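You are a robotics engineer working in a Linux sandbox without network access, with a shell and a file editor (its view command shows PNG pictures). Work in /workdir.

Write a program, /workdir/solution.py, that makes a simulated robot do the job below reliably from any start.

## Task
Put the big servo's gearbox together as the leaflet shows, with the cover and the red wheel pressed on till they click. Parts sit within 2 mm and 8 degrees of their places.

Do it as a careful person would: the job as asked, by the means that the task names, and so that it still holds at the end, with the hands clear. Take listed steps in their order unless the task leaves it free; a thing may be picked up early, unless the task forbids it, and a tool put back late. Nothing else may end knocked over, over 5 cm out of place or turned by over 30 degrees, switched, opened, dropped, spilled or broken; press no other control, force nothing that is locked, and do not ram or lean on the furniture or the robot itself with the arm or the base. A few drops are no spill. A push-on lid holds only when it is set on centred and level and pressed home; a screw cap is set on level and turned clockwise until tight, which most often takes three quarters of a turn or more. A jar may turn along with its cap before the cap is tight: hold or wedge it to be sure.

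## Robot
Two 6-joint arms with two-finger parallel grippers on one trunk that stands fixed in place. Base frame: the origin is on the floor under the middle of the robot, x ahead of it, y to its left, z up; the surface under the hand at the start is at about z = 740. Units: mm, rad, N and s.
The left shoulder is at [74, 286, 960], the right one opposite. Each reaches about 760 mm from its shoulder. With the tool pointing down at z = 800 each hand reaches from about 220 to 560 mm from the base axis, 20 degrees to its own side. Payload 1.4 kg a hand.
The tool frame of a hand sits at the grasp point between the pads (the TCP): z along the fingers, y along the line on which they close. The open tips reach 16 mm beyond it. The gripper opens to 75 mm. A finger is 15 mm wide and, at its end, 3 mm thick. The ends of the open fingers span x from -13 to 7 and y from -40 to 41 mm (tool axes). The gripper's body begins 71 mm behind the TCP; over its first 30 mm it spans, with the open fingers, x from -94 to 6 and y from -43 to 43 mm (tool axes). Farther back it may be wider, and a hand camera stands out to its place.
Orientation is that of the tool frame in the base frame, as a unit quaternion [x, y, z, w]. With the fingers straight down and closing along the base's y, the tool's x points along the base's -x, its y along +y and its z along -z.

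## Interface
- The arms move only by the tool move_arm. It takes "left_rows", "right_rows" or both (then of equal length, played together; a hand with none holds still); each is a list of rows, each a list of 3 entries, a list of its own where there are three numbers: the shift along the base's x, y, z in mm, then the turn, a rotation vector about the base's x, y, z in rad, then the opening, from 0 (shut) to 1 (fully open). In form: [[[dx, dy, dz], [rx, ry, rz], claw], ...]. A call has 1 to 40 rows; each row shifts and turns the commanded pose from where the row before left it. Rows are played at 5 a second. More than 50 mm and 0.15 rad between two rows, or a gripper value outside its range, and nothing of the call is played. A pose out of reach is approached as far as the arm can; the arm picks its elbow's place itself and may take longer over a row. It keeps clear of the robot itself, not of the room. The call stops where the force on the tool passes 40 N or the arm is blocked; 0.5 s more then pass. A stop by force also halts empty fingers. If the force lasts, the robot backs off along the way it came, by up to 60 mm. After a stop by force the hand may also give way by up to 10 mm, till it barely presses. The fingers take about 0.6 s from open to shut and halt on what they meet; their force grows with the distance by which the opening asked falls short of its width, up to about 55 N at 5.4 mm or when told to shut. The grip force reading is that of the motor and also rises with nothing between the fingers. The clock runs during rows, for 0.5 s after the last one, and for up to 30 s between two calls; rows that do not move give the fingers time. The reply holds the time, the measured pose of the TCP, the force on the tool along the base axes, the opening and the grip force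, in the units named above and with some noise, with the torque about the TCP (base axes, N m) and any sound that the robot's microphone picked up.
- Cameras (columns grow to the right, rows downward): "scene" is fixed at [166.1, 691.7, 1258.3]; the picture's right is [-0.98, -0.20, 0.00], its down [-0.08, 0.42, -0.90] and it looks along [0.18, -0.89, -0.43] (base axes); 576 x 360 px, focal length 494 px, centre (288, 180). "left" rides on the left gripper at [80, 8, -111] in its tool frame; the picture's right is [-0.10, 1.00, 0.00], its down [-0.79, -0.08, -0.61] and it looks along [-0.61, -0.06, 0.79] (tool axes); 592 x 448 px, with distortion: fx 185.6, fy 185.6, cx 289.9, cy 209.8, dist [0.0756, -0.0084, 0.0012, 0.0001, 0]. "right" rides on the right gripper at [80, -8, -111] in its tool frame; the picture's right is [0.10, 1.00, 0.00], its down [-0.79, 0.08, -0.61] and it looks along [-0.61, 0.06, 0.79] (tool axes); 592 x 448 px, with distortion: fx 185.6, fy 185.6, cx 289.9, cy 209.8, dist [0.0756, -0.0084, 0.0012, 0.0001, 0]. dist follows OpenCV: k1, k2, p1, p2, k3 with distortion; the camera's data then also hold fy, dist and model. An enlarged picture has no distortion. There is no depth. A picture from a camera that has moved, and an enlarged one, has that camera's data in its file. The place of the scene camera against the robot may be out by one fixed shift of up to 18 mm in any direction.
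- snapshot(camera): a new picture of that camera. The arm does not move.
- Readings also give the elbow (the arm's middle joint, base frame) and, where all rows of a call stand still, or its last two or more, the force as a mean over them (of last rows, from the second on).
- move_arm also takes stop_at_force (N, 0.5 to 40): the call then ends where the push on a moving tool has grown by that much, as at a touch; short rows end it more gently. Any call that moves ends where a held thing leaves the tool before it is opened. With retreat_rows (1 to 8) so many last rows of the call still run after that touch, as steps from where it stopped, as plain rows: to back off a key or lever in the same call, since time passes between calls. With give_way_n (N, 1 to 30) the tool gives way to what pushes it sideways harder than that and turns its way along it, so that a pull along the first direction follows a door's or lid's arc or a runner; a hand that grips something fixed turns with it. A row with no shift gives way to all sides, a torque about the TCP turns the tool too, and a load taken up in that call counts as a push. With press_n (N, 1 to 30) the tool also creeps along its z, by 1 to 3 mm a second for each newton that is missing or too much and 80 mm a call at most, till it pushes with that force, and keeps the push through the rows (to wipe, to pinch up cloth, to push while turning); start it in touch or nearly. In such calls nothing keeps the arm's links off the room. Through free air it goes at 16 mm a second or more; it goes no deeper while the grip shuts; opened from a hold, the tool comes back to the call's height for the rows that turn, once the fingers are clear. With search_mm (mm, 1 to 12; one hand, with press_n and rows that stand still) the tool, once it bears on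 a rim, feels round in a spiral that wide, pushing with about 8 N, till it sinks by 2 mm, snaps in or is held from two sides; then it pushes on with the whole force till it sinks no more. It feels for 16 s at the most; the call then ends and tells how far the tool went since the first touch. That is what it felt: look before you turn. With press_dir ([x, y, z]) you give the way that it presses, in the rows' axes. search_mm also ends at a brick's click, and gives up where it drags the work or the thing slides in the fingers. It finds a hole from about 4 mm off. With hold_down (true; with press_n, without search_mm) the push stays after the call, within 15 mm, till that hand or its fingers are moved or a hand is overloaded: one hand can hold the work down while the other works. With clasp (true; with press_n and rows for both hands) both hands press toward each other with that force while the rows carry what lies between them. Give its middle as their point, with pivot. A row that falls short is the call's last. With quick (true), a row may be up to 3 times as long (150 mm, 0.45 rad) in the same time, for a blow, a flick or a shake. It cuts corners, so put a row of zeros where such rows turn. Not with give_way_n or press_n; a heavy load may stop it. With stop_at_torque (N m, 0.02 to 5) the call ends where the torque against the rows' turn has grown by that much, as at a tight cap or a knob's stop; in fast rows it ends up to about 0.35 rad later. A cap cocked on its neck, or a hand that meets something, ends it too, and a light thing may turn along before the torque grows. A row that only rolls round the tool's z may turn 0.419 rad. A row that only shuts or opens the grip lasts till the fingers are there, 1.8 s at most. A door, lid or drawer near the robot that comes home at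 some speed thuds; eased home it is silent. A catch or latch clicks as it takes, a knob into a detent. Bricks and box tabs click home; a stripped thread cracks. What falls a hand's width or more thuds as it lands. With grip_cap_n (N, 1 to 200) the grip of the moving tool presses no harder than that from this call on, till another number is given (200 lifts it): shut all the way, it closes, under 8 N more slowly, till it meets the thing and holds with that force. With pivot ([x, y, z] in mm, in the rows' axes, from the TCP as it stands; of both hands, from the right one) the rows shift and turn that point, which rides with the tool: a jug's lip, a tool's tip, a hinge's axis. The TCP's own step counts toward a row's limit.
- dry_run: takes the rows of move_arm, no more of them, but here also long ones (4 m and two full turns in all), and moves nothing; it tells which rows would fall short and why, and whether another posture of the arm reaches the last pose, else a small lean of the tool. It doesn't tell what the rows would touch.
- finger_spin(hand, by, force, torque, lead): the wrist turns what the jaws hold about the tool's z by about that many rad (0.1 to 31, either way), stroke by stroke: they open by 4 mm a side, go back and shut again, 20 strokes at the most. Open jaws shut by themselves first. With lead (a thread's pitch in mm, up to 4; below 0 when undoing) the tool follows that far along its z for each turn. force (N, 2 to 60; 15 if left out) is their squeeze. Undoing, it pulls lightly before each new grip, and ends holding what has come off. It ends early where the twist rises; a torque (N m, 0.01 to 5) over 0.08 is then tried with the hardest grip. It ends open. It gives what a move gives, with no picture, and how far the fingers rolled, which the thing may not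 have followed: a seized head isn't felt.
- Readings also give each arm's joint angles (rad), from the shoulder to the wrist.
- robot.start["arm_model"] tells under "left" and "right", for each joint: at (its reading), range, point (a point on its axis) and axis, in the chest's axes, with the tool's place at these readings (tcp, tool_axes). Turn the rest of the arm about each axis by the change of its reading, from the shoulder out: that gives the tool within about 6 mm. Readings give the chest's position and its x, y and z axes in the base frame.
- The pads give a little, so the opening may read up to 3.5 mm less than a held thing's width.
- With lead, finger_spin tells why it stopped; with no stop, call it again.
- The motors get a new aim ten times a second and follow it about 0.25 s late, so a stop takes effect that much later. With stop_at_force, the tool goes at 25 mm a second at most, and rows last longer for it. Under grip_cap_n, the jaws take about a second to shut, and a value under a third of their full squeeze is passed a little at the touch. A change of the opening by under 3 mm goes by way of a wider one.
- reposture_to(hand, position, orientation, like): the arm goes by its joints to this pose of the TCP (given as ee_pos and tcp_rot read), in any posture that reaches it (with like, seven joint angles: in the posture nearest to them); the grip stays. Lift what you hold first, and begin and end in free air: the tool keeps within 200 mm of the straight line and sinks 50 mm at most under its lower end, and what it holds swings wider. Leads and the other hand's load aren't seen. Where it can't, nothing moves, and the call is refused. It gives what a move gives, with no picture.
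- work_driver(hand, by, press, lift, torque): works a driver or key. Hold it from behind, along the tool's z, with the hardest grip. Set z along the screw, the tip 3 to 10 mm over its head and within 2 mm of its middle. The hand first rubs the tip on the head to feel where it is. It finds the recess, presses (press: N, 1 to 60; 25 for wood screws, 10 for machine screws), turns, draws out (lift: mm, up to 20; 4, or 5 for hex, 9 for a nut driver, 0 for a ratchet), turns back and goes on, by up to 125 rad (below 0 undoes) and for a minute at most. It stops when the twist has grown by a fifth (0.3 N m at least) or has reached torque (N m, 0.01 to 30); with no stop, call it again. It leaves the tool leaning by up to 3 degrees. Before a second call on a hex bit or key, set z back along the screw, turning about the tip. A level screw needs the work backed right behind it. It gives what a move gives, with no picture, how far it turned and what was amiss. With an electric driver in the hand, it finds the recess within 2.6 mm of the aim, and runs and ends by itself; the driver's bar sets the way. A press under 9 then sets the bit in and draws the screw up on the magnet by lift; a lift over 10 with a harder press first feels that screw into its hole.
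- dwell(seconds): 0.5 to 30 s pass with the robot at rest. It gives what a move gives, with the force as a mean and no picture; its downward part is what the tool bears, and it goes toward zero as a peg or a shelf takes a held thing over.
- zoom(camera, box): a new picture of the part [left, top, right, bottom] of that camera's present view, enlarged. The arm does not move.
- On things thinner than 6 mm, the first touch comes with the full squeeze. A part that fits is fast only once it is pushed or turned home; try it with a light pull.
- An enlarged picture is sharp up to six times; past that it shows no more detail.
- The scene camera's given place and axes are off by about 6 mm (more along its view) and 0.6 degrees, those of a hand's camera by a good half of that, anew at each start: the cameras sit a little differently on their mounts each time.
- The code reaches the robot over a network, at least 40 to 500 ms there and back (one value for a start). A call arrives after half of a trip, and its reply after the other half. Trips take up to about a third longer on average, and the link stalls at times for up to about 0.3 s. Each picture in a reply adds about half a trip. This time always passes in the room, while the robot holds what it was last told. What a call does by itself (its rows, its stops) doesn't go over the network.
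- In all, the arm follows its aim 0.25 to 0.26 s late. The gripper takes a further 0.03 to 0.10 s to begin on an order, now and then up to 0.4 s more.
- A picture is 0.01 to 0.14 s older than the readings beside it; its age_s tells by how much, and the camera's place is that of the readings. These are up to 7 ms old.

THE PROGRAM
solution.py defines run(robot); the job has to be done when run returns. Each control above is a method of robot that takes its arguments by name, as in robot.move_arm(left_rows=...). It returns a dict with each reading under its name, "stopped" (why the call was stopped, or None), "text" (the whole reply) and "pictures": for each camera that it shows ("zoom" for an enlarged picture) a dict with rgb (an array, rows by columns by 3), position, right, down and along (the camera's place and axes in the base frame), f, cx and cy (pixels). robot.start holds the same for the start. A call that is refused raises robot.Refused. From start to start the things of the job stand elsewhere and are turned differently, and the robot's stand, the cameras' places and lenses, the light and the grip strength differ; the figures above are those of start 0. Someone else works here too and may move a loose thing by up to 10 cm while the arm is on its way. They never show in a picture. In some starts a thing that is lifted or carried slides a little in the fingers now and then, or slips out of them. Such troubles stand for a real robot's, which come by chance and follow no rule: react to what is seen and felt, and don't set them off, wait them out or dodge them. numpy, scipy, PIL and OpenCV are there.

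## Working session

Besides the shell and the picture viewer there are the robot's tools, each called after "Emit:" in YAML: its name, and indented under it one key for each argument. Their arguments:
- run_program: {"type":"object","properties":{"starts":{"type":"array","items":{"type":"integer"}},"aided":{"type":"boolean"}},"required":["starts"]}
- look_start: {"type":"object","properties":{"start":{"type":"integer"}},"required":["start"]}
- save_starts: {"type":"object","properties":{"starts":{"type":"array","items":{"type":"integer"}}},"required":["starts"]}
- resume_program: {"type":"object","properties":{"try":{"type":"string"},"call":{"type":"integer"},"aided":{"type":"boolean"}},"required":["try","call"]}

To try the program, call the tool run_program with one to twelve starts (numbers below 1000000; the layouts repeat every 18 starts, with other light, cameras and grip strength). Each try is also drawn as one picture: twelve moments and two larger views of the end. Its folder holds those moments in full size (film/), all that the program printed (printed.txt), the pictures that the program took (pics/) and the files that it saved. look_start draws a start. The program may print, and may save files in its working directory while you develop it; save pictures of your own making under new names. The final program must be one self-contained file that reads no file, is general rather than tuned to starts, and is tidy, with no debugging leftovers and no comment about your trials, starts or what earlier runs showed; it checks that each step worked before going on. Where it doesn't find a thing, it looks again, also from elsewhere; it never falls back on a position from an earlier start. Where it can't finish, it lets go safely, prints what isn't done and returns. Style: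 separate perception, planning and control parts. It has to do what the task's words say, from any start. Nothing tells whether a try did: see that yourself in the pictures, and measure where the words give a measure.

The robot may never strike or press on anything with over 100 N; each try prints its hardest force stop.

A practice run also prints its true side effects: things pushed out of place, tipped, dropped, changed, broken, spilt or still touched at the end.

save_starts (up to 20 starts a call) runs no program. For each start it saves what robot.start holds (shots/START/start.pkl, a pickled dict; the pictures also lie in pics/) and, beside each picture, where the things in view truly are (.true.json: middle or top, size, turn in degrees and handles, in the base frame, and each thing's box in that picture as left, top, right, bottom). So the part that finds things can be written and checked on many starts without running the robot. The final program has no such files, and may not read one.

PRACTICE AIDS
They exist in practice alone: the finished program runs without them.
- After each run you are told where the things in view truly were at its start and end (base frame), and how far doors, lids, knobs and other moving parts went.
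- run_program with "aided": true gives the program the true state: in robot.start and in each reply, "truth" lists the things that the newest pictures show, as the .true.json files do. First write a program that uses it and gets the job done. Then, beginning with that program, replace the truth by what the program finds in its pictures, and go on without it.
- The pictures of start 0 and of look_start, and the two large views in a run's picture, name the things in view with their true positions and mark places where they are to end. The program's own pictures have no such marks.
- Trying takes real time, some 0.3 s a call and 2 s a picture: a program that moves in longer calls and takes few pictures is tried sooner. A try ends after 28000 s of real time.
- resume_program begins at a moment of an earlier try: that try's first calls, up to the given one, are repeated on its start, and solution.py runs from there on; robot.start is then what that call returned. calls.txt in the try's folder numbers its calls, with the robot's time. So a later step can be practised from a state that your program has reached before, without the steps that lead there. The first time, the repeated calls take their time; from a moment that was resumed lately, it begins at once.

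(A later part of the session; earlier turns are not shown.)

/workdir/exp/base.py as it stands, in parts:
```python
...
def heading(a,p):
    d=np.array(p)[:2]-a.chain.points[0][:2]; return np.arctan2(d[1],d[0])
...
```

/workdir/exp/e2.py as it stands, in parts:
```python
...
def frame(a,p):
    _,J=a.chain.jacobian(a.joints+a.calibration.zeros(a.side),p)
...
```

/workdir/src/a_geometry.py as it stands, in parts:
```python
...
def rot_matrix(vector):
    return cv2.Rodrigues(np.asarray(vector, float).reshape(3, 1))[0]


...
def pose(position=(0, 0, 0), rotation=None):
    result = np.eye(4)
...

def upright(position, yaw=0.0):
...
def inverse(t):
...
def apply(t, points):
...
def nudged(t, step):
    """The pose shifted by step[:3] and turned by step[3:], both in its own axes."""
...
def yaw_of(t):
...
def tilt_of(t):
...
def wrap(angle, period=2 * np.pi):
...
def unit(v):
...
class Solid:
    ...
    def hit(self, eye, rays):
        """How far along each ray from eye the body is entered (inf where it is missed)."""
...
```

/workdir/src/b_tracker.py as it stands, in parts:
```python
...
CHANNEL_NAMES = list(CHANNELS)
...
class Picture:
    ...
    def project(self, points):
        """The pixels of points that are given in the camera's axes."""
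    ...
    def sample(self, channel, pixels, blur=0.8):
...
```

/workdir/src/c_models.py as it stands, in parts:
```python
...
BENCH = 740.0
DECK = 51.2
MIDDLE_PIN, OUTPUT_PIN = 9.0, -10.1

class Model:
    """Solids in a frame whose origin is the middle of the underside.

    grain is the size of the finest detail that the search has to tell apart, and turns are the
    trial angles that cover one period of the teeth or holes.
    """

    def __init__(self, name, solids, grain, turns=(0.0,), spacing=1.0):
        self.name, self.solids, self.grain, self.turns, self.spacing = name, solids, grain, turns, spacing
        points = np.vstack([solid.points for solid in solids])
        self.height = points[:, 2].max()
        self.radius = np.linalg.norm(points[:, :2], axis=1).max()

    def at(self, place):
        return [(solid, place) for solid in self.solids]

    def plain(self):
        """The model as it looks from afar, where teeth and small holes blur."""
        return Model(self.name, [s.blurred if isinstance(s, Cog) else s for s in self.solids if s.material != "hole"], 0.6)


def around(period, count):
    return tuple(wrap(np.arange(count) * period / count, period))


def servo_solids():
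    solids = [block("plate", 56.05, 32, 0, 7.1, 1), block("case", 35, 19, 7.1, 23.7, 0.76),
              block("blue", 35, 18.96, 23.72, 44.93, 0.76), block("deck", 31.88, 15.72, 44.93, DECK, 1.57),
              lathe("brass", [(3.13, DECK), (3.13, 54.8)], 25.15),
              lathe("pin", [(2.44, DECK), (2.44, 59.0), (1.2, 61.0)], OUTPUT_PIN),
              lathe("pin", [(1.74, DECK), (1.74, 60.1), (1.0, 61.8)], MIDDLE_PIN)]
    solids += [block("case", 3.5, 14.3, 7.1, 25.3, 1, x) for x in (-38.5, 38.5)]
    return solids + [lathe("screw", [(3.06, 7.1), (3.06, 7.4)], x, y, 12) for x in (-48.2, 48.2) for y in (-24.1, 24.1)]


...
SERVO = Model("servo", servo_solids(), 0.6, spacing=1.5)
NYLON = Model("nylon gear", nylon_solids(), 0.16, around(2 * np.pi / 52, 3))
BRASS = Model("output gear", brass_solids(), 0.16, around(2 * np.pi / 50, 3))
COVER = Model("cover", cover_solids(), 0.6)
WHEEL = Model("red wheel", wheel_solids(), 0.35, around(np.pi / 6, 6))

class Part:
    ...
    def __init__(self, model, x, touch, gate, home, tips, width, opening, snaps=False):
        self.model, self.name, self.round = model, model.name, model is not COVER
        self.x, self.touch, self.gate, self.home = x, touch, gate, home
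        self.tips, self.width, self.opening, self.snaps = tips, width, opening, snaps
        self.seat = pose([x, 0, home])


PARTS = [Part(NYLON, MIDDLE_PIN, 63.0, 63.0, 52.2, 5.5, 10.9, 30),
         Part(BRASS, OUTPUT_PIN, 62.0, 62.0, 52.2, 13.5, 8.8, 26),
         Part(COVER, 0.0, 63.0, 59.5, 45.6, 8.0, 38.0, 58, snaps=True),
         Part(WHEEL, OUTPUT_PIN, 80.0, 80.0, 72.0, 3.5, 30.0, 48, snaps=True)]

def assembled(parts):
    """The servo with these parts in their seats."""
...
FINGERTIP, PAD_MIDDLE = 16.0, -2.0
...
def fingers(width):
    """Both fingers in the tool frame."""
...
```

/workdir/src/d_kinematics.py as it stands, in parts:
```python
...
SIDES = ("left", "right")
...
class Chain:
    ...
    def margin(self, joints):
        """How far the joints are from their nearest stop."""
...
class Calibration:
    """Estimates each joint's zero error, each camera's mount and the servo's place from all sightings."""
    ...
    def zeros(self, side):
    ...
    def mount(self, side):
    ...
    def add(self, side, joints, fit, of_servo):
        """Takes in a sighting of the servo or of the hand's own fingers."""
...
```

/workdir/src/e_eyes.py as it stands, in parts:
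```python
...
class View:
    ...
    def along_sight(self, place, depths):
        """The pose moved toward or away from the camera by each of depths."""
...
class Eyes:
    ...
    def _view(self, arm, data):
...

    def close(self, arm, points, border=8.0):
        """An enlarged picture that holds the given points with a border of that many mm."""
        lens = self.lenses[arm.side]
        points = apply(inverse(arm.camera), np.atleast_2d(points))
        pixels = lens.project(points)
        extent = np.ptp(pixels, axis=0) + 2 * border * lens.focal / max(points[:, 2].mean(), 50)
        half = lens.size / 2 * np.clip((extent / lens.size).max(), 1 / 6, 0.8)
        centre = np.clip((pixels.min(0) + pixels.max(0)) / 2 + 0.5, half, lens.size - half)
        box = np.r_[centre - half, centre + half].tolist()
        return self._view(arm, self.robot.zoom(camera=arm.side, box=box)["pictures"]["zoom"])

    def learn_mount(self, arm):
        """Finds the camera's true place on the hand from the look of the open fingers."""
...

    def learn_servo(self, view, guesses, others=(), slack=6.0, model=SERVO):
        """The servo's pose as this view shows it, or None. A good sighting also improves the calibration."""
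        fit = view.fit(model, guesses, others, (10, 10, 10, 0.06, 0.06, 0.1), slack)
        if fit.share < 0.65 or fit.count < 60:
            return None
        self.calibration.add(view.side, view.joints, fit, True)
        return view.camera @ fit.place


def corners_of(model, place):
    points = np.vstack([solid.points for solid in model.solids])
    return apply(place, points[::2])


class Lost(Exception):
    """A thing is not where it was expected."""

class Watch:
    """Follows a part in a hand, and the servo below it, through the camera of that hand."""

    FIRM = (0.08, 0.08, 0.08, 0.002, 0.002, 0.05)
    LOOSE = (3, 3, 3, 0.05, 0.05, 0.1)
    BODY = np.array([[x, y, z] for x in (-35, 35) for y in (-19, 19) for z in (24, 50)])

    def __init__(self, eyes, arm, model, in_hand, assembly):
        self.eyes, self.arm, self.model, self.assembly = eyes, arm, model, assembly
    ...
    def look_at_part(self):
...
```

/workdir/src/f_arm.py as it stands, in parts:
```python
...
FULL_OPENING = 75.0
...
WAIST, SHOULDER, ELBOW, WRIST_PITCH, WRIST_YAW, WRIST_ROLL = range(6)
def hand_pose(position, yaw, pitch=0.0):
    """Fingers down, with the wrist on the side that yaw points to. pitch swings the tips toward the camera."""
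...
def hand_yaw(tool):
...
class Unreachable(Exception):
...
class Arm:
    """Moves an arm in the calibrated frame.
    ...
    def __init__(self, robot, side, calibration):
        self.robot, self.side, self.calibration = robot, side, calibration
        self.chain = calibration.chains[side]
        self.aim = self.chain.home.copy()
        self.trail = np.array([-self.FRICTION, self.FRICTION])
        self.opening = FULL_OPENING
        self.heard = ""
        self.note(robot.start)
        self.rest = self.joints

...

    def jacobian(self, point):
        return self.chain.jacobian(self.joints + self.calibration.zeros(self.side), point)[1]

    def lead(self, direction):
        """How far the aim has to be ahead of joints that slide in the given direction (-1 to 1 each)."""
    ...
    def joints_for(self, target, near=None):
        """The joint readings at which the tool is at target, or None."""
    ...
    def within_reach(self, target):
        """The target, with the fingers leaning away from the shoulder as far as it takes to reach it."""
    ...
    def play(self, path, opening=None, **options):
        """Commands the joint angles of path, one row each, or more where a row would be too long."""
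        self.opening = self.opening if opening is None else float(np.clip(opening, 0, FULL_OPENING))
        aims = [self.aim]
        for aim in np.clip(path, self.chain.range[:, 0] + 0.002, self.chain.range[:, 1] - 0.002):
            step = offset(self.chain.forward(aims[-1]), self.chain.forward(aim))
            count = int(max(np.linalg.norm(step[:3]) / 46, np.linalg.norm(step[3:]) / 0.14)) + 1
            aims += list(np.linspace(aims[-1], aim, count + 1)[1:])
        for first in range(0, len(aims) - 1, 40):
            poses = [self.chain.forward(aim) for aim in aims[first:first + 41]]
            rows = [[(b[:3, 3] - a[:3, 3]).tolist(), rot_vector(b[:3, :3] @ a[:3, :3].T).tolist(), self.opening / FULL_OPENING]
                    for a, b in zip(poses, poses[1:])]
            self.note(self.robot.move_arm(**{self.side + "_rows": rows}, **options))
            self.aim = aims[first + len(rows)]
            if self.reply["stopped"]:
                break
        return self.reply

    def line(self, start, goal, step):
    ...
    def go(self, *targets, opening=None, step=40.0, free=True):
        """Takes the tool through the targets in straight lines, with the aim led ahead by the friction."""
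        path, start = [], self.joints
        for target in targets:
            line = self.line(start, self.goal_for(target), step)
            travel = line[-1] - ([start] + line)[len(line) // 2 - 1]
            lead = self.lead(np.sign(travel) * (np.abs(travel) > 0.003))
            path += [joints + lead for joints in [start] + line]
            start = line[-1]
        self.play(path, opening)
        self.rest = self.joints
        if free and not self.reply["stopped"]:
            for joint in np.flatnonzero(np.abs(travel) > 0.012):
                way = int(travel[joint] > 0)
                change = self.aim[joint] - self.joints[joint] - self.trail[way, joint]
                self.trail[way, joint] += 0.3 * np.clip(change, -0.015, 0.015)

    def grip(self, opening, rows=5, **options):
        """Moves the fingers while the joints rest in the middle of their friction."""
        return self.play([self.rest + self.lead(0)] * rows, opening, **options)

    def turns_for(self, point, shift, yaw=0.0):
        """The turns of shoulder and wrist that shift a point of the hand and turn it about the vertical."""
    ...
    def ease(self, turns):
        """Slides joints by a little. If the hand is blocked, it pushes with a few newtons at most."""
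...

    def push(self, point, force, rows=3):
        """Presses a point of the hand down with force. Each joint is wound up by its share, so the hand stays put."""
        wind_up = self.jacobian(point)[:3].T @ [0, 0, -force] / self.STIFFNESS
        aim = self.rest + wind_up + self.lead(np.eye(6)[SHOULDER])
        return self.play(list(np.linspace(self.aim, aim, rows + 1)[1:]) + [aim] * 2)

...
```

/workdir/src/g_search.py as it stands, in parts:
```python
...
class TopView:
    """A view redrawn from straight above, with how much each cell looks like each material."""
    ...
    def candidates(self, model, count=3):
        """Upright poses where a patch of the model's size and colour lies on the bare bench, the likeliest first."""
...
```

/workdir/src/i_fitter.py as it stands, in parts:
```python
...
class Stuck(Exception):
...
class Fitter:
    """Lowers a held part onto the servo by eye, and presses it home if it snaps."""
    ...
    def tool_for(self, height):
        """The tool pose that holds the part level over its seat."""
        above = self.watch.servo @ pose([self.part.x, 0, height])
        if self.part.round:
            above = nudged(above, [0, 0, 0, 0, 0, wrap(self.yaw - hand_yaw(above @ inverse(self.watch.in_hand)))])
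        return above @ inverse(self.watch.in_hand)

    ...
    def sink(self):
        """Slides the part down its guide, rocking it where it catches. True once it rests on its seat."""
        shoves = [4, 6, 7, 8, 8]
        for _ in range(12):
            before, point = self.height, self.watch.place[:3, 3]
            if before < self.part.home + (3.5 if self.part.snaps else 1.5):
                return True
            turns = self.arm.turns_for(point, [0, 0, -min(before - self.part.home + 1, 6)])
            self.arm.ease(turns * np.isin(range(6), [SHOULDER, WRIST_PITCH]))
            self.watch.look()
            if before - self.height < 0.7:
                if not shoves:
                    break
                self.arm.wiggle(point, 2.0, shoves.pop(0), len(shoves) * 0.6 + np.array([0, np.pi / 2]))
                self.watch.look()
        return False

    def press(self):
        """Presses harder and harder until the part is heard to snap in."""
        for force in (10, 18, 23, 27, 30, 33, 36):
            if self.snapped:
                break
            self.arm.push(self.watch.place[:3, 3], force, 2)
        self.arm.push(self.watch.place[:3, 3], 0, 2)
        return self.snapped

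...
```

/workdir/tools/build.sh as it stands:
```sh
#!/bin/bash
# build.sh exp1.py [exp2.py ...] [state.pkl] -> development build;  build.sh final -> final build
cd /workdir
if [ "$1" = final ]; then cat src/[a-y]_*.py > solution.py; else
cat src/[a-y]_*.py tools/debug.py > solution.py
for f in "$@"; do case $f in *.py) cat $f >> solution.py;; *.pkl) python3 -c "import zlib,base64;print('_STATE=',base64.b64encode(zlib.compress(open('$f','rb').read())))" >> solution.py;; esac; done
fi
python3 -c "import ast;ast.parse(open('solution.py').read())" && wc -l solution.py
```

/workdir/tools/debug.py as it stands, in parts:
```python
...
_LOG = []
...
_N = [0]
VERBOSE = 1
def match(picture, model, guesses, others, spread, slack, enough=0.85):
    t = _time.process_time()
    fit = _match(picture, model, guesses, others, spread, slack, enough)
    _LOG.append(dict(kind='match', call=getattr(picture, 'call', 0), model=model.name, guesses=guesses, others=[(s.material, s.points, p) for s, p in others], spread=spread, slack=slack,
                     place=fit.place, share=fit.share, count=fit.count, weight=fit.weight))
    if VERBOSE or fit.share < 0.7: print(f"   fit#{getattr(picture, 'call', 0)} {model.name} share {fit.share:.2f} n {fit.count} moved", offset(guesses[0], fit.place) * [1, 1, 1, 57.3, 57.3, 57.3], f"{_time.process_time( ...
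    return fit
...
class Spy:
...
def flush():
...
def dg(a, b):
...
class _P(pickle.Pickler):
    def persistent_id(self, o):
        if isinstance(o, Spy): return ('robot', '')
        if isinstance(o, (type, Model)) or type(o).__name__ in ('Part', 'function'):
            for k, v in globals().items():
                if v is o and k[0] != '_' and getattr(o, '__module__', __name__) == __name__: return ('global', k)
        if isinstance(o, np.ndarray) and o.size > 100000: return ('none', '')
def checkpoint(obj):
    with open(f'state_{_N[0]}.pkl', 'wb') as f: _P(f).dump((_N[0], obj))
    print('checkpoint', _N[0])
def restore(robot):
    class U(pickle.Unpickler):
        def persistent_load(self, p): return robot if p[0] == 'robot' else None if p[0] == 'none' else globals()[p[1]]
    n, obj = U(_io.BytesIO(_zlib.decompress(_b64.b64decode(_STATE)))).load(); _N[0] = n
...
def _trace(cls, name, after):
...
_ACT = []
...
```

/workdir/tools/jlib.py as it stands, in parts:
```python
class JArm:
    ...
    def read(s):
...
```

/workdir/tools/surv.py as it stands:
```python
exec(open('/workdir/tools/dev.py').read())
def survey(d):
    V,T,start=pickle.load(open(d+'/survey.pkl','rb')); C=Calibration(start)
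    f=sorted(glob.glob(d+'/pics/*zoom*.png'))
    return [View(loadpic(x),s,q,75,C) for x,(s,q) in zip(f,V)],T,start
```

```bash
cd /workdir && cat >> src/g_search.py <<'E'


NEEDED_MERIT = {"servo": 1.1, "cover": 1.35, "red wheel": 0.9, "output gear": 0.9, "nylon gear": 1.45}


def on_bench(view, place):
    """The upright pose on the bench that lies in the same line of sight as place."""
    eye = view.camera[:3, 3]
    ray = place[:3, 3] - eye
    return upright(eye + ray * (BENCH - eye[2]) / ray[2], yaw_of(place))


def search(views, model, others=()):
    """The likeliest pose of a model on the bench in any of the views, or None."""
    plain, best, found = model.plain(), NEEDED_MERIT[model.name], None
    for view in views:
        for guess, score in TopView(view, others).candidates(model):
            for turn in (0, np.pi) if model is COVER else (0,):
                if score + 1 > best:
                    fit = view.fit(plain, [guess @ upright(0, turn)], others, (15, 15, 15, 0.04, 0.04, 0.1), 16)
                    merit = score + fit.share * min(fit.count / 80, 1)
                    if merit > best:
                        best, found = merit, on_bench(view, view.camera @ fit.place) if fit.share > 0.7 else guess
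    return found


def bare_spots(views, others, room):
    """The cells of the bench that have so much bare room around them."""
    tops = [TopView(view, others) for view in views]
    bare = np.any([top.seen & (top.cluttered < 0.5) for top in tops], 0)
    bare &= ~np.any([top.seen & (top.cluttered > 0.5) for top in tops], 0)
    bare = cv2.medianBlur(bare.astype(np.uint8), 3)
    return TopView.CELLS[cv2.distanceTransform(bare, cv2.DIST_L2, 5) * TopView.STEP > room]


def servo_sighting(view, guess):
    """The servo's fit near the guess, and how much the motor's brass pinion favours either end for it."""
    fits = [view.fit(SERVO, [guess @ upright(0, turn)], (), (15, 15, 15, 0.06, 0.06, 0.1), 20) for turn in (0, np.pi)]
    fit = max(fits, key=lambda one: one.share)
    pixels = view.picture.project(apply(fit.place, [[MOTOR_PINION, 0, DECK + 3], [-MOTOR_PINION, 0, DECK + 3]]))
    here, opposite = view.picture.sample(CHANNEL_NAMES.index("brass"), pixels[None], 2.0)[0]
    if opposite - here > 20:
        fit = view.fit(SERVO, [view.camera @ fit.place @ upright(0, np.pi)], (), (15, 15, 15, 0.06, 0.06, 0.1), 4)
    return fit if fit.share > 0.7 and abs(opposite - here) > 20 else None


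def measure(view, model, guess, others, slack):
    """The pose of a part that lies near the guess, or None if it is not there."""
    if slack > 6:
        rough = view.fit(model.plain(), [guess], others, (6, 6, 6, 0.02, 0.02, 0.15), slack)
        if rough.share < 0.45:
            return None
        guess, slack = view.camera @ rough.place, 2.5
    fit = view.fit(model, view.along_sight(guess, (0, -4, 4)), others, (4, 4, 4, 0.02, 0.02, 0.1), slack, 0.8)
    return view.camera @ fit.place if fit.share > 0.6 else None
E
cat > src/h_planner.py <<'E'


# ======================================================================================
# Planning: which arm takes a part, and how it holds it
# ======================================================================================

class Move:
    """An arm takes a part with this pitch and yaw of the hand, and sets it down at spot, or in its seat if that is None."""

    def __init__(self, cost, arm, pitch, yaw, final_yaw, spot=None):
        self.cost, self.arm, self.pitch, self.yaw, self.final_yaw, self.spot = cost, arm, pitch, yaw, final_yaw, spot


def grasp_pose(part, place, yaw, pitch):
    """The tool pose that holds a part between the fingertips, with the hand turned as near to yaw as the part allows."""
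    turn = yaw - yaw_of(place)
    turn = turn if part.round else np.round(turn / np.pi) * np.pi
    return place @ hand_pose([0, 0, part.tips + 3 + 4 * abs(pitch)], turn, pitch) @ pose([-PAD_MIDDLE, 0, 3 - FINGERTIP])


def hand_points(opening):
    """Points on the fingers, the gripper's body and the camera, in the tool frame."""
    shares = np.linspace(0, 1, 5)[:, None, None]
    edges = [solid.points[solid.ends[:, 0]] * shares + solid.points[solid.ends[:, 1]] * (1 - shares) for solid in fingers(opening).solids]
    body = np.mgrid[-94:7:25, -43:44:43, -71:-70].reshape(3, -1).T
    camera = np.mgrid[20:106:17, -30:31:20, -115:-84:30].reshape(3, -1).T
    return np.vstack([edge.reshape(-1, 3) for edge in edges] + [body, camera])


class Planner:
    PITCHES = (0.0, -0.12, -0.24, -0.36, -0.48)
    TURNS = np.radians(np.arange(-100, 101, 20))
    DETOUR = 9.0

    def __init__(self, arms, calibration):
        self.arms, self.calibration = arms, calibration

    @staticmethod
    def _strain(arm, tool):
        """How badly the arm can be steered at this pose: it grows with a straight elbow and near the joints' stops."""
        joints = arm.joints_for(tool)
        if joints is None or arm.chain.margin(joints) < 0.1:
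            return np.inf
        return ((max(1.15 - joints[ELBOW], 0) / 0.3) ** 2 + (max(0.3 - arm.chain.margin(joints), 0) / 0.15) ** 2
                + (joints[WRIST_ROLL] / 2) ** 2)

    def _crowding(self, arm, part, place, tool, points, obstacles):
        """How near the hand comes to other things, and how much of the part they hide from its camera."""
        points, eye = apply(tool, points), (tool @ self.calibration.mount(arm.side))[:3, 3]
        outline = corners_of(part.model, place)
        room, hidden = 18.0, np.zeros(len(outline), bool)
        for model, where in obstacles:
            if np.linalg.norm(where[:2, 3] - place[:2, 3]) < model.radius + 130:
                local, local_eye, local_outline = (apply(inverse(where), p) for p in (points, eye, outline))
                for solid in model.solids:
                    room = min(room, (local @ solid.planes[:, :3].T + solid.planes[:, 3]).max(1).min())
                    hidden |= solid.hit(local_eye, local_outline - local_eye) < 1
        return np.inf if room < 2 or points[:, 2].min() < place[2, 3] + 0.5 else ((18 - room) / 6) ** 2 + 8 * hidden.mean()

    def _holds(self, arm, part, place, obstacles=()):
        """The lowest cost and the yaw for it, for each way in which the part can sit in the hand."""
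        points, best = hand_points(part.opening), {}
        yaws = arm.heading(place[:3, 3]) + self.TURNS if part.round else yaw_of(place) + np.array([0, np.pi])
        for pitch in self.PITCHES:
            for k, yaw in enumerate(yaws):
                tool, way = grasp_pose(part, place, yaw, pitch), (pitch, 0 if part.round else k)
                cost, lowest = self._strain(arm, tool) + (pitch / 0.3) ** 2 / 2, best.get(way, (np.inf,))[0]
                if cost < lowest:
                    cost += self._crowding(arm, part, place, tool, points, obstacles)
                if cost < lowest:
                    best[way] = cost, yaw
        return best

    @staticmethod
    def _join(sources, targets, weight, spot=None):
        moves = [Move(cost + weight * targets[arm][way][0], arm, way[0], yaw, targets[arm][way][1], spot)
                 for arm, holds in sources.items() for way, (cost, yaw) in holds.items() if way in targets[arm]]
        return min(moves, key=lambda move: move.cost, default=Move(np.inf, None, 0, 0, 0))

    def plan(self, part, place, obstacles, spots):
        """The next move: into the seat, or to one of the bare spots if the part is much better taken from there."""
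        sources = {arm: self._holds(arm, part, place, obstacles) for arm in self.arms}
        seats = {arm: self._holds(arm, part, self.calibration.servo @ part.seat) for arm in self.arms}
        best = self._join(sources, seats, 2)
        if best.cost > self.DETOUR + 3:
            for spot in self._choose(spots()):
                for yaw in (0.0,) if part.round else np.arange(8) * np.pi / 4:
                    there = upright([*spot, BENCH], yaw)
                    holds = {arm: self._holds(arm, part, there, obstacles) for arm in self.arms}
                    move = self._join(sources, holds, 1, there)
                    move.cost += self._join(holds, seats, 2).cost + self.DETOUR
                    best = min(best, move, key=lambda one: one.cost)
        if best.arm is None:
            raise Unreachable(f"no hand can take the {part.name} where it lies")
        return best

    def _choose(self, spots):
        """The spot that is handiest for both arms, and the one for each of them."""
        if not len(spots):
            return []
        strain = np.array([np.abs(np.linalg.norm(spots - arm.chain.points[0][:2], axis=1) - 330) for arm in self.arms])
        return spots[np.unique([(np.array(share) @ strain ** 2).argmin() for share in ((1, 1), (1, 0.15), (0.15, 1))])]
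E
cat > src/j_job.py <<'E'


# ======================================================================================
# Control: the job
# ======================================================================================

class Job:
    PARKING = (260, 400, 980)
    STATIONS = [((295, 170, 1010), 0.0, -0.25), ((400, 200, 960), -0.7, -0.15), ((260, 180, 950), 0.0, 0.1),
                ((330, 260, 980), 0.2, -0.25)]
    TRAVEL = BENCH + 100
    ATTEMPTS = 10

    def __init__(self, robot):
        self.calibration = Calibration(robot.start)
        self.eyes = Eyes(robot, self.calibration)
        self.arms = [Arm(robot, side, self.calibration) for side in SIDES]
        self.planner = Planner(self.arms, self.calibration)
        self.fitted, self.places, self.views, self.parked = [], {}, [], set()
        self.assembly = SERVO

    @property
    def fixtures(self):
        return [] if self.calibration.servo is None else [(self.assembly, self.calibration.servo)]

    # ---- getting about

    def rise(self, arm, height=TRAVEL + FINGERTIP + 10):
        if arm.tool[2, 3] < height - 3:
            arm.go(arm.within_reach(pose([0, 0, height - arm.tool[2, 3]]) @ arm.tool), step=25)

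    def park(self, arm):
        if arm not in self.parked:
            self.rise(arm)
            position = np.multiply(self.PARKING, [1, arm.sign, 1])
            arm.go(hand_pose(position, arm.heading(position)))
            self.parked.add(arm)

    def call_up(self, arm):
        """Gets the other arm out of the way."""
        for other in self.arms:
            if other is not arm:
                self.park(other)
        self.parked.discard(arm)

    # ---- finding things

    def survey(self, station):
        """Looks at the bench from above with both hands."""
        position, yaw, pitch = station
        for arm in sorted(self.arms, key=lambda one: one.sign * one.tool[1, 3]):
            self.rise(arm)
            arm.go(arm.within_reach(hand_pose(np.multiply(position, [1, arm.sign, 1]), arm.sign * yaw, pitch)), opening=FULL_OPENING)
        self.parked.clear()
        self.views = [self.eyes.ahead(arm) for arm in self.arms]

    def find_servo(self):
        for station in self.STATIONS:
            self.survey(station)
            for arm, wide in zip(self.arms, self.views):
                guess = search([wide], SERVO)
                if guess is not None:
                    view = self.eyes.close(arm, corners_of(SERVO, guess), 20)
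                    fit = servo_sighting(view, guess)
                    if fit is not None:
                        self.calibration.add(arm.side, view.joints, fit, True)
            if self.calibration.servo is not None:
                return
        raise Lost("the servo is not found")

    def calibrate(self, arm):
        """Looks at the servo from several sides, to learn where this hand truly is."""
        self.call_up(arm)
        knows_mount, sightings = False, 0
        for turn, height, pitch in ((0, 135, 0), (1, 115, 0), (-1, 110, 0), (0, 110, -0.35), (0.5, 150, -0.2), (-0.5, 130, -0.2)):
            above = self.calibration.servo[:3, 3] + [0, 0, height]
            outward = (above - arm.chain.points[0]) * [1, 1, 0]
            above -= unit(outward) * max(np.linalg.norm(outward) - 480, 0)
            arm.go(arm.within_reach(hand_pose(above, arm.heading(above) + turn, pitch)), opening=FULL_OPENING)
            knows_mount = knows_mount or self.eyes.learn_mount(arm)
            slack = 12 if sightings else 35
            view = self.eyes.close(arm, corners_of(SERVO, self.calibration.servo), slack)
            sightings += self.eyes.learn_servo(view, slack)
            if knows_mount and sightings == 4:
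                return
        if not knows_mount or sightings < 2:
            raise Lost(f"the {arm.side} camera does not make out the servo and its own fingers")

    def note_parts(self):
        for part in PARTS[len(self.fitted):]:
            self.places[part] = search(self.views, part.model, self.fixtures)

    def find(self, part):
        for station in self.STATIONS * 2:
            if self.places.get(part) is not None:
                break
            self.survey(station)
            self.note_parts()
        if self.places[part] is None:
            raise NotFound(f"the {part.name} is not found")
        return self.places[part]

    def look_around(self, arm, part):
        """Looks for a part that is not where it was, from where the hand is."""
        self.rise(arm)
        self.places[part] = search([self.eyes.wide(arm)], part.model, self.fixtures)

    def bare_spots(self, part):
        self.survey(self.STATIONS[0])
        return bare_spots(self.views, self.fixtures, part.model.radius + 22)

    # ---- handling a part

    def look_at(self, arm, part, place, slack):
        view = self.eyes.close(arm, corners_of(part.model, place), slack + 6)
        seen = measure(view, part.model, place, self.fixtures, slack)
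        if seen is None:
            raise Lost(f"the {part.name} is not where it was")
        self.places[part] = upright(seen[:3, 3], yaw_of(seen))
        return self.places[part]

    def pick(self, part, move):
        """Takes the part from the bench and returns the watch on it."""
        arm, place = move.arm, self.places[part]

        def over(height):
            return pose([0, 0, height]) @ grasp_pose(part, place, move.yaw, move.pitch)

        self.call_up(arm)
        self.rise(arm)
        arm.go(arm.within_reach(over(self.TRAVEL - BENCH)), arm.within_reach(over(50)), opening=part.opening)
        place = self.look_at(arm, part, place, 22)
        arm.go(over(14), step=15)
        place = self.look_at(arm, part, place, 7)
        for _ in range(4):
            arm.go(over(0), step=8, free=False)
            place = self.look_at(arm, part, place, 4)
            miss = arm.tool[:3, 3] - over(0)[:3, 3]
            along, across = np.abs(rot_matrix([0, 0, -move.yaw]) @ miss)[:2]
            if along < 3 and across < 2.5 and -1.3 < miss[2] < 1.8:
                break
        arm.grip(0, 6)
        if not part.held_at(arm.width):
            raise Lost(f"the fingers have missed the {part.name}")
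        in_hand = inverse(arm.tool) @ place
        in_hand[1, 3] = 0
        self.places[part] = None
        watch = Watch(self.eyes, arm, part.model, in_hand, self.assembly)
        self.rise(arm, self.TRAVEL + arm.tool[2, 3] - BENCH)
        watch.look_at_part()
        return watch

    def let_go(self, arm, part):
        """Opens the fingers and draws them straight up."""
        arm.grip(min(part.width + 9, part.opening))
        arm.go(arm.within_reach(pose([0, 0, 40]) @ arm.tool), step=12)

    def put_down(self, part, watch, spot, yaw):
        arm = watch.arm
        if part.round:
            spot = spot @ upright(0, yaw - hand_yaw(spot @ inverse(watch.in_hand)))
        tool = spot @ inverse(watch.in_hand)
        self.rise(arm, self.TRAVEL + tool[2, 3] - BENCH)
        arm.go(arm.within_reach(pose([0, 0, self.TRAVEL - BENCH]) @ tool), pose([0, 0, 12]) @ tool, step=30)
        arm.touch_down(watch.place[:3, 3], 20)
        self.places[part] = upright(watch.place[:3, 3], yaw_of(watch.place))
        self.let_go(arm, part)

    def seated(self, arm, part):
        """Looks whether the part sits in its seat."""
        servo = self.calibration.servo
        view = self.eyes.close(arm, apply(servo, Watch.BODY), 25)
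        fit = view.fit(self.assembly, [servo], [(part.model, servo @ part.seat)], (3, 3, 3, 0.005, 0.005, 0.02), 8, 0.7)
        servo = view.camera @ fit.place if fit.share > 0.5 else servo
        place = measure(view, part.model, servo @ part.seat, [(self.assembly, servo)], 4)
        if place is None:
            return False
        miss = inverse(servo @ part.seat) @ place
        return np.linalg.norm(miss[:2, 3]) < 2 and miss[2, 3] < 3 and tilt_of(miss) < 0.1

    def attempt(self, part):
        """Moves the part once. True if it has ended in its seat."""
        place = self.find(part)
        others = [(other.model, where) for other, where in self.places.items() if other is not part and where is not None]
        move = self.planner.plan(part, place, self.fixtures + others, lambda: self.bare_spots(part))
        arm, watch = move.arm, None
        try:
            watch = self.pick(part, move)
            if move.spot is not None:
                self.put_down(part, watch, move.spot, move.final_yaw)
                return False
            Fitter(arm, part, watch, move.final_yaw).fit()
            self.let_go(arm, part)
            if self.seated(arm, part):
                return True
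            raise Lost(f"the {part.name} does not sit right")
        except (Lost, Stuck, Unreachable) as trouble:
            print(trouble)
            if watch is not None and arm.opening == 0 and part.held_at(arm.width):
                self.put_down(part, watch, upright([*place[:2, 3], BENCH], yaw_of(place)), move.yaw)
            else:
                arm.grip(part.opening, 3)
                self.look_around(arm, part)
            return False

    def do(self):
        self.find_servo()
        for arm in sorted(self.arms, key=lambda one: -one.sign * self.calibration.servo[1, 3]):
            self.calibrate(arm)
        self.note_parts()
        for part in PARTS:
            if not any(self.attempt(part) for _ in range(self.ATTEMPTS)):
                raise Stuck(f"the {part.name} could not be fitted")
            self.fitted.append(part)
            self.assembly = assembled(self.fitted)

    def finish(self):
        for arm in self.arms:
            self.park(arm)


def run(robot):
    job = Job(robot)
    try:
        job.do()
        print("The gearbox is together.")
    except (Lost, NotFound, Stuck, Unreachable) as trouble:
        print(f"Stopped: {trouble}. Not fitted: {', '.join(part.name for part in PARTS if part not in job.fitted)}.")
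    job.finish()
E
python3 - <<'E'
import re
def sub(f,a,b):
    s=open(f).read(); assert a in s,(f,a); open(f,'w').write(s.replace(a,b))
sub('src/c_models.py','MIDDLE_PIN, OUTPUT_PIN = 9.0, -10.1','MOTOR_PINION, MIDDLE_PIN, OUTPUT_PIN = 25.15, 9.0, -10.1')
sub('src/c_models.py','(3.13, 54.8)], 25.15)','(3.13, 54.8)], MOTOR_PINION)')
sub('src/c_models.py','''        self.seat = pose([x, 0, home])
''','''        self.seat = pose([x, 0, home])

    def held_at(self, width):
        return self.width - 4.5 < width < self.width + 2
''')
sub('src/c_models.py','80.0, 80.0, 72.0','80.0, 80.0, 72.3')
sub('src/c_models.py','63.0, 63.0, 52.2, 5.5','63.0, 63.0, 52.2, 5.8')
sub('src/c_models.py','62.0, 62.0, 52.2, 13.5','62.0, 62.0, 52.2, 13.5')
s=open('src/e_eyes.py').read()
a=s.index('    def learn_servo'); b=s.index('def corners_of')
s=s[:a]+'''    def learn_servo(self, view, slack):
        """Improves the calibration with this view, if it shows the servo well."""
        fit = view.fit(SERVO, [self.calibration.servo], (), (10, 10, 10, 0.06, 0.06, 0.1), slack)
        good = fit.share > 0.7 and fit.count > 100
        if good:
            self.calibration.add(view.side, view.joints, fit, True)
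        return good


'''+s[b:]
s=s.replace('''    def close(self, arm, points''','''    def _zoom(self, arm, centre, half):
        box = np.r_[centre - half, centre + half].tolist()
        return self._view(arm, self.robot.zoom(camera=arm.side, box=box)["pictures"]["zoom"])

    def ahead(self, arm):
        """An enlarged picture of the part of the view that the fingers leave free."""
        size = self.lenses[arm.side].size
        return self._zoom(arm, size * [0.5, 0.27], size * 0.27)

    def close(self, arm, points''')
s=s.replace('''        centre = np.clip((pixels.min(0) + pixels.max(0)) / 2 + 0.5, half, lens.size - half)
        box = np.r_[centre - half, centre + half].tolist()
        return self._view(arm, self.robot.zoom(camera=arm.side, box=box)["pictures"]["zoom"])
''','''        return self._zoom(arm, np.clip((pixels.min(0) + pixels.max(0)) / 2 + 0.5, half, lens.size - half), half)
''')
s=s.replace('''class Watch:''','''class NotFound(Exception):
    """A thing is not seen from anywhere."""


class Watch:''')
open('src/e_eyes.py','w').write(s)
sub('src/f_arm.py','''        self.chain = calibration.chains[side]
''','''        self.chain, self.sign = calibration.chains[side], 1 if side == "left" else -1
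''')
sub('src/f_arm.py','''        self.aim = self.chain.home.copy()
''','''        self.aim, self.aim_unsure = self.chain.home.copy(), False
''')
sub('src/f_arm.py','''    def jacobian(self, point):''','''    def heading(self, point):
        """The direction from the shoulder to a point."""
        return np.arctan2(point[1] - self.chain.points[0, 1], point[0] - self.chain.points[0, 0])

    def jacobian(self, point):''')
sub('src/f_arm.py','''            if self.reply["stopped"]:
                break
''','''            if self.reply["stopped"]:
                self.aim, self.rest, self.aim_unsure = self.joints + self.lead(0), self.joints, True
                break
''')
sub('src/f_arm.py','''        if free and not self.reply["stopped"]:
            for joint in np.flatnonzero(np.abs(travel) > 0.012):
                way = int(travel[joint] > 0)
                change = self.aim[joint] - self.joints[joint] - self.trail[way, joint]
                self.trail[way, joint] += 0.3 * np.clip(change, -0.015, 0.015)
''','''        if free and not self.reply["stopped"]:
            self._learn(np.sign(travel) * (np.abs(travel) > 0.012))

    def _learn(self, direction):
        """Puts the surplus lead of joints that have slid freely down to their friction or, after a stop, to the aim."""
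        surplus = (self.aim - self.joints - self.lead(direction)) * (direction != 0)
        if self.aim_unsure or (np.abs(surplus).max() > 0.05 and np.linalg.norm(self.force) < 12):
            self.aim, self.aim_unsure = self.aim - surplus, not direction[[WAIST, SHOULDER, ELBOW]].all()
        else:
            self.trail += 0.3 * np.clip(surplus, -0.015, 0.015) * np.array([direction < 0, direction > 0])
''')
sub('src/f_arm.py','''    def push(self''','''    def lower(self, point, depth):
        """Eases a point of the hand straight down."""
        self.ease(self.turns_for(point, [0, 0, -depth]) * np.isin(range(6), [SHOULDER, WRIST_PITCH]))

    def touch_down(self, point, depth):
        """Lowers a point of the hand in small steps until it comes to rest on something, by depth at most."""
        for _ in range(int(depth / 4)):
            before = self.tool[2, 3]
            self.lower(point, 4.5)
            if before - self.tool[2, 3] < 1:
                break

    def push(self''')
sub('src/i_fitter.py','''            turns = self.arm.turns_for(point, [0, 0, -min(before - self.part.home + 1, 6)])
            self.arm.ease(turns * np.isin(range(6), [SHOULDER, WRIST_PITCH]))
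''','''            self.arm.lower(point, min(before - self.part.home + 1, 6))
''')
sub('src/i_fitter.py','''            above = nudged(above, [0, 0, 0, 0, 0, wrap(self.yaw - hand_yaw(above @ inverse(self.watch.in_hand)))])
''','''            turn = wrap(self.yaw - hand_yaw(above @ inverse(self.watch.in_hand)))
            above = above @ upright(0, turn - wrap(turn, self.part.model.period))
''')
sub('src/c_models.py','''    grain is the size of the finest detail that the search has to tell apart, and turns are the
    trial angles that cover one period of the teeth or holes.
    """

    def __init__(self, name, solids, grain, turns=(0.0,), spacing=1.0):
        self.name, self.solids, self.grain, self.turns, self.spacing = name, solids, grain, turns, spacing
''','''    grain is the size of the finest detail that a fit has to tell apart. The teeth or holes repeat
    so many times around, and a fit tries so many turns within one such period.
    """

    def __init__(self, name, solids, grain, repeats=1, trials=1, spacing=1.0):
        self.name, self.solids, self.grain, self.spacing = name, solids, grain, spacing
        self.period = 2 * np.pi / repeats
        self.turns = wrap(np.arange(trials) * self.period / trials, self.period)
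''')
sub('src/c_models.py','''def around(period, count):
    return tuple(wrap(np.arange(count) * period / count, period))


''','')
sub('src/c_models.py','around(2 * np.pi / 52, 3)','52, 3'); sub('src/c_models.py','around(2 * np.pi / 50, 3)','50, 3'); sub('src/c_models.py','around(np.pi / 6, 6)','12, 6')
sub('src/i_fitter.py','''        for force in (10, 18, 23, 27, 30, 33, 36):
            if self.snapped:
                break
            self.arm.push(self.watch.place[:3, 3], force, 2)
''','''        for force in (10, 18, 23, 27, 30, 33, 36):
            snapped_before = self.snapped
            self.arm.push(self.watch.place[:3, 3], force, 2)
            if snapped_before:
                break
''')
s=open('tools/debug.py').read()
s=s.replace("VERBOSE = 1","VERBOSE = 0").replace("if VERBOSE or fit.share < 0.7:","if VERBOSE:")
s+='''
def _shares(): return ' '.join(f"{e['share']:.2f}" for e in _LOG[-8:] if e['kind'] == 'match' and e['call'] == _N[0])
def _planned(p, m, part, place, *a):
    print(f"#{_N[0]} PLAN {part.name} at {place[:2,3].round()} yaw {np.degrees(yaw_of(place)):.0f}: {m.arm.side} cost {m.cost:.1f} pitch {m.pitch} yaw {np.degrees(m.yaw):.0f}->{np.degrees(m.final_yaw):.0f}", '' if m.spot is None else f'RELAY {m.spot[:2,3]} {np.degrees(yaw_of(m.spot)):.0f}'); _ACT.clear()
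_trace(Planner, 'plan', _planned)
def _at(j, r, arm, part, place, slack):
    print(f"#{_N[0]}  at {r[:3,3].round(1)} in tool {(inverse(arm.tool)@r)[:3,3].round(1)} {_shares()}"); _ACT.clear()
_trace(Job, 'look_at', _at)
_trace(Job, 'calibrate', lambda j, r, arm: print(f"#{_N[0]} calibrated {arm.side}", (j.calibration.errors[arm.side] * ([1e3] * 6 + [1] * 3 + [1e3] * 3)).round(), j.calibration.servo[:3, 3].round(), f"{np.degrees(yaw_of(j.calibration.servo)):.0f} n {len(j.calibration.sightings)}"))
def _seated(j, r, arm, part):
    m = [e for e in _LOG[-6:] if e['kind'] == 'match']; print(f"#{_N[0]} SEATED {part.name} {r} t {arm.reply['time']:.0f}", dg(m[-2]['place'] @ part.seat, m[-1]['place']).round(1), _shares())
_trace(Job, 'seated', _seated)
_attempt = Job.attempt
def _attempt2(self, part):
    checkpoint(self); return _attempt(self, part)
Job.attempt = _attempt2
_run = run
def run(robot):
    robot = Spy(robot)
    try:
        if '_STATE' not in globals(): return _run(robot)
        job = restore(robot)
        for part in PARTS[len(job.fitted):]:
            if not any(job.attempt(part) for _ in range(job.ATTEMPTS)): break
            job.fitted.append(part); job.assembly = assembled(job.fitted)
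        job.finish()
    finally: flush()
'''
s=s.replace("        if isinstance(o, np.ndarray) and o.size > 100000","        if isinstance(o, Part): return ('part', PARTS.index(o))\n        if isinstance(o, np.ndarray) and o.size > 100000")
s=s.replace("return robot if p[0] == 'robot' else","return PARTS[p[1]] if p[0] == 'part' else robot if p[0] == 'robot' else")
s=s.replace("    print('checkpoint', _N[0])\n","")
open('tools/debug.py','w').write(s)
E
cat > tools/t_plan.py <<'E'
exec(open('/workdir/tools/surv.py').read())
import time
class Rb: pass
N=['nylon gear','output gear','gear cover','servo wheel']
for d in sorted(glob.glob('runs/02[56]*'),key=lambda x:x[-2:])[int(sys.argv[1])::2]:
    V,T,st=survey(d); rb=Rb(); rb.start=st; C=V[0].calibration; arms=[Arm(rb,s,C) for s in SIDES]; P=Planner(arms,C)
    for v in V:
        g=search([v],SERVO)
        if g is not None:
            f=servo_sighting(v,g)
            if f is not None: C.add(v.side,v.joints,f,True)
    pl={p:upright(T[n]['centre'][:2]+[740],np.radians(T[n]['yaw']+180)) for p,n in zip(PARTS,N)}
    out=f"{d[-2:]} S {C.servo[:2,3].round()} {np.degrees(yaw_of(C.servo)):.0f}"
    for i,p in enumerate(PARTS):
        t=time.time(); fx=[(assembled(PARTS[:i]),C.servo)]
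        m=P.plan(p,pl[p],fx+[(q.model,pl[q]) for q in PARTS[i+1:]],lambda:bare_spots(V,fx,p.model.radius+22))
        out+=f" | {m.arm.side[0]} {m.cost:.1f} p{m.pitch} {np.degrees(m.yaw):.0f}>{np.degrees(m.final_yaw):.0f}"+('' if m.spot is None else f" RELAY{m.spot[:2,3]}")+f" {time.time()-t:.0f}s"
    print(out)
E
python3 tools/t_plan.py 0 > /tmp/a.txt 2>&1 & python3 tools/t_plan.py 1 > /tmp/b.txt 2>&1; wait; cat /tmp/a.txt /tmp/b.txt | sort
```

```text
18 S [387. -32.] 89 | r 0.0 p0.0 10>40 2s | r 0.0 p0.0 64>38 1s | l 1.1 p-0.12 28>269 0s | r 0.0 p0.0 25>38 2s
19 S [432.  61.] 87 | l 0.1 p0.0 -28>-32 1s | l 0.2 p-0.12 -41>-34 1s | r 10.1 p0.0 88>360 RELAY[226.  10.] 2s | r 2.0 p-0.24 27>43 2s
20 S [379. -37.] 90 | r 0.7 p-0.12 78>40 1s | r 0.0 p0.0 25>38 2s | l 0.7 p-0.12 357>270 0s | r 0.0 p0.0 58>38 2s
21 S [380.  18.] 90 | l 0.3 p-0.12 -32>-40 1s | l 0.0 p0.0 -9>-42 1s | l 0.6 p0.0 2>270 0s | l 0.0 p0.0 -64>-42 1s
22 S [388. -32.] 89 | l 0.2 p-0.12 -38>-45 1s | r 0.0 p0.0 54>38 1s | r 0.8 p0.0 -63>89 0s | r 0.2 p-0.12 29>38 2s
23 S [385. -24.] 90 | r 0.0 p0.0 65>41 1s | r 0.2 p-0.12 54>39 1s | r 0.4 p0.0 97>90 0s | r 0.2 p0.0 102>39 1s
24 S [493.  68.] 91 | l 4.8 p-0.36 -47>-27 3s | l 1.0 p-0.24 -47>-29 2s | l 2.0 p-0.24 34>271 0s | r 4.0 p-0.48 28>40 2s
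25 S [422. -77.] 91 | r 0.0 p0.0 23>33 1s | r 0.0 p0.0 44>30 1s | r 0.8 p0.0 109>91 0s | r 0.0 p0.0 32>30 2s
26 S [387.  18.] 90 | l 0.6 p-0.12 -50>-40 2s | l 0.1 p0.0 -45>-42 1s | r 9.7 p0.0 40>360 RELAY[264. -28.] 2s | l 0.1 p0.0 -27>-62 1s
27 S [437.  68.] 91 | l 1.2 p-0.24 -43>-31 1s | l 0.2 p-0.12 -8>-33 2s | l 0.8 p0.0 13>271 0s | l 0.2 p-0.12 -28>-33 1s
28 S [487. 123.] 91 | l 0.3 p-0.12 -3>-21 3s | l 0.3 p-0.12 -31>-24 2s | r 12.1 p-0.36 62>90 RELAY[296.  48.] 3s | l 0.4 p-0.12 -49>-24 2s
29 S [442. -82.] 90 | r 0.2 p0.0 54>11 1s | r 0.0 p0.0 29>29 2s | r 1.1 p0.0 -91>90 0s | r 0.1 p0.0 6>29 2s
30 S [442.  17.] 91 | r 1.1 p-0.24 30>40 1s | r 1.0 p-0.24 22>39 1s | l 5.3 p-0.36 288>271 0s | l 1.0 p-0.24 -45>-37 1s
31 S [435. -80.] 90 | r 0.1 p0.0 48>51 2s | r 0.8 p0.0 -76>29 2s | r 10.7 p0.0 76>315 RELAY[238.   6.] 2s | r 0.0 p0.0 8>29 2s
32 S [388. -25.] 90 | r 0.0 p0.0 10>41 2s | r 0.0 p0.0 23>39 2s | r 0.6 p0.0 104>90 0s | r 0.1 p0.0 67>39 1s
33 S [374. -34.] 91 | r 0.2 p0.0 83>41 1s | l 0.7 p-0.12 -28>-48 1s | r 0.9 p0.0 -78>91 1s | l 0.3 p-0.12 -29>-48 1s
34 S [376. 127.] 91 | l 0.0 p0.0 -43>-27 2s | l 0.0 p0.0 -20>-30 3s | r 10.5 p0.0 111>315 RELAY[276.  72.] 4s | l 0.1 p0.0 -15>-30 2s
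35 S [494. -32.] 90 | r 1.9 p-0.24 22>33 3s | r 1.3 p-0.24 42>31 3s | l 5.6 p-0.48 20>270 1s | r 1.4 p-0.24 53>31 2s
```

```bash
cd /workdir && tools/build.sh
```

```text
1624 solution.py
```

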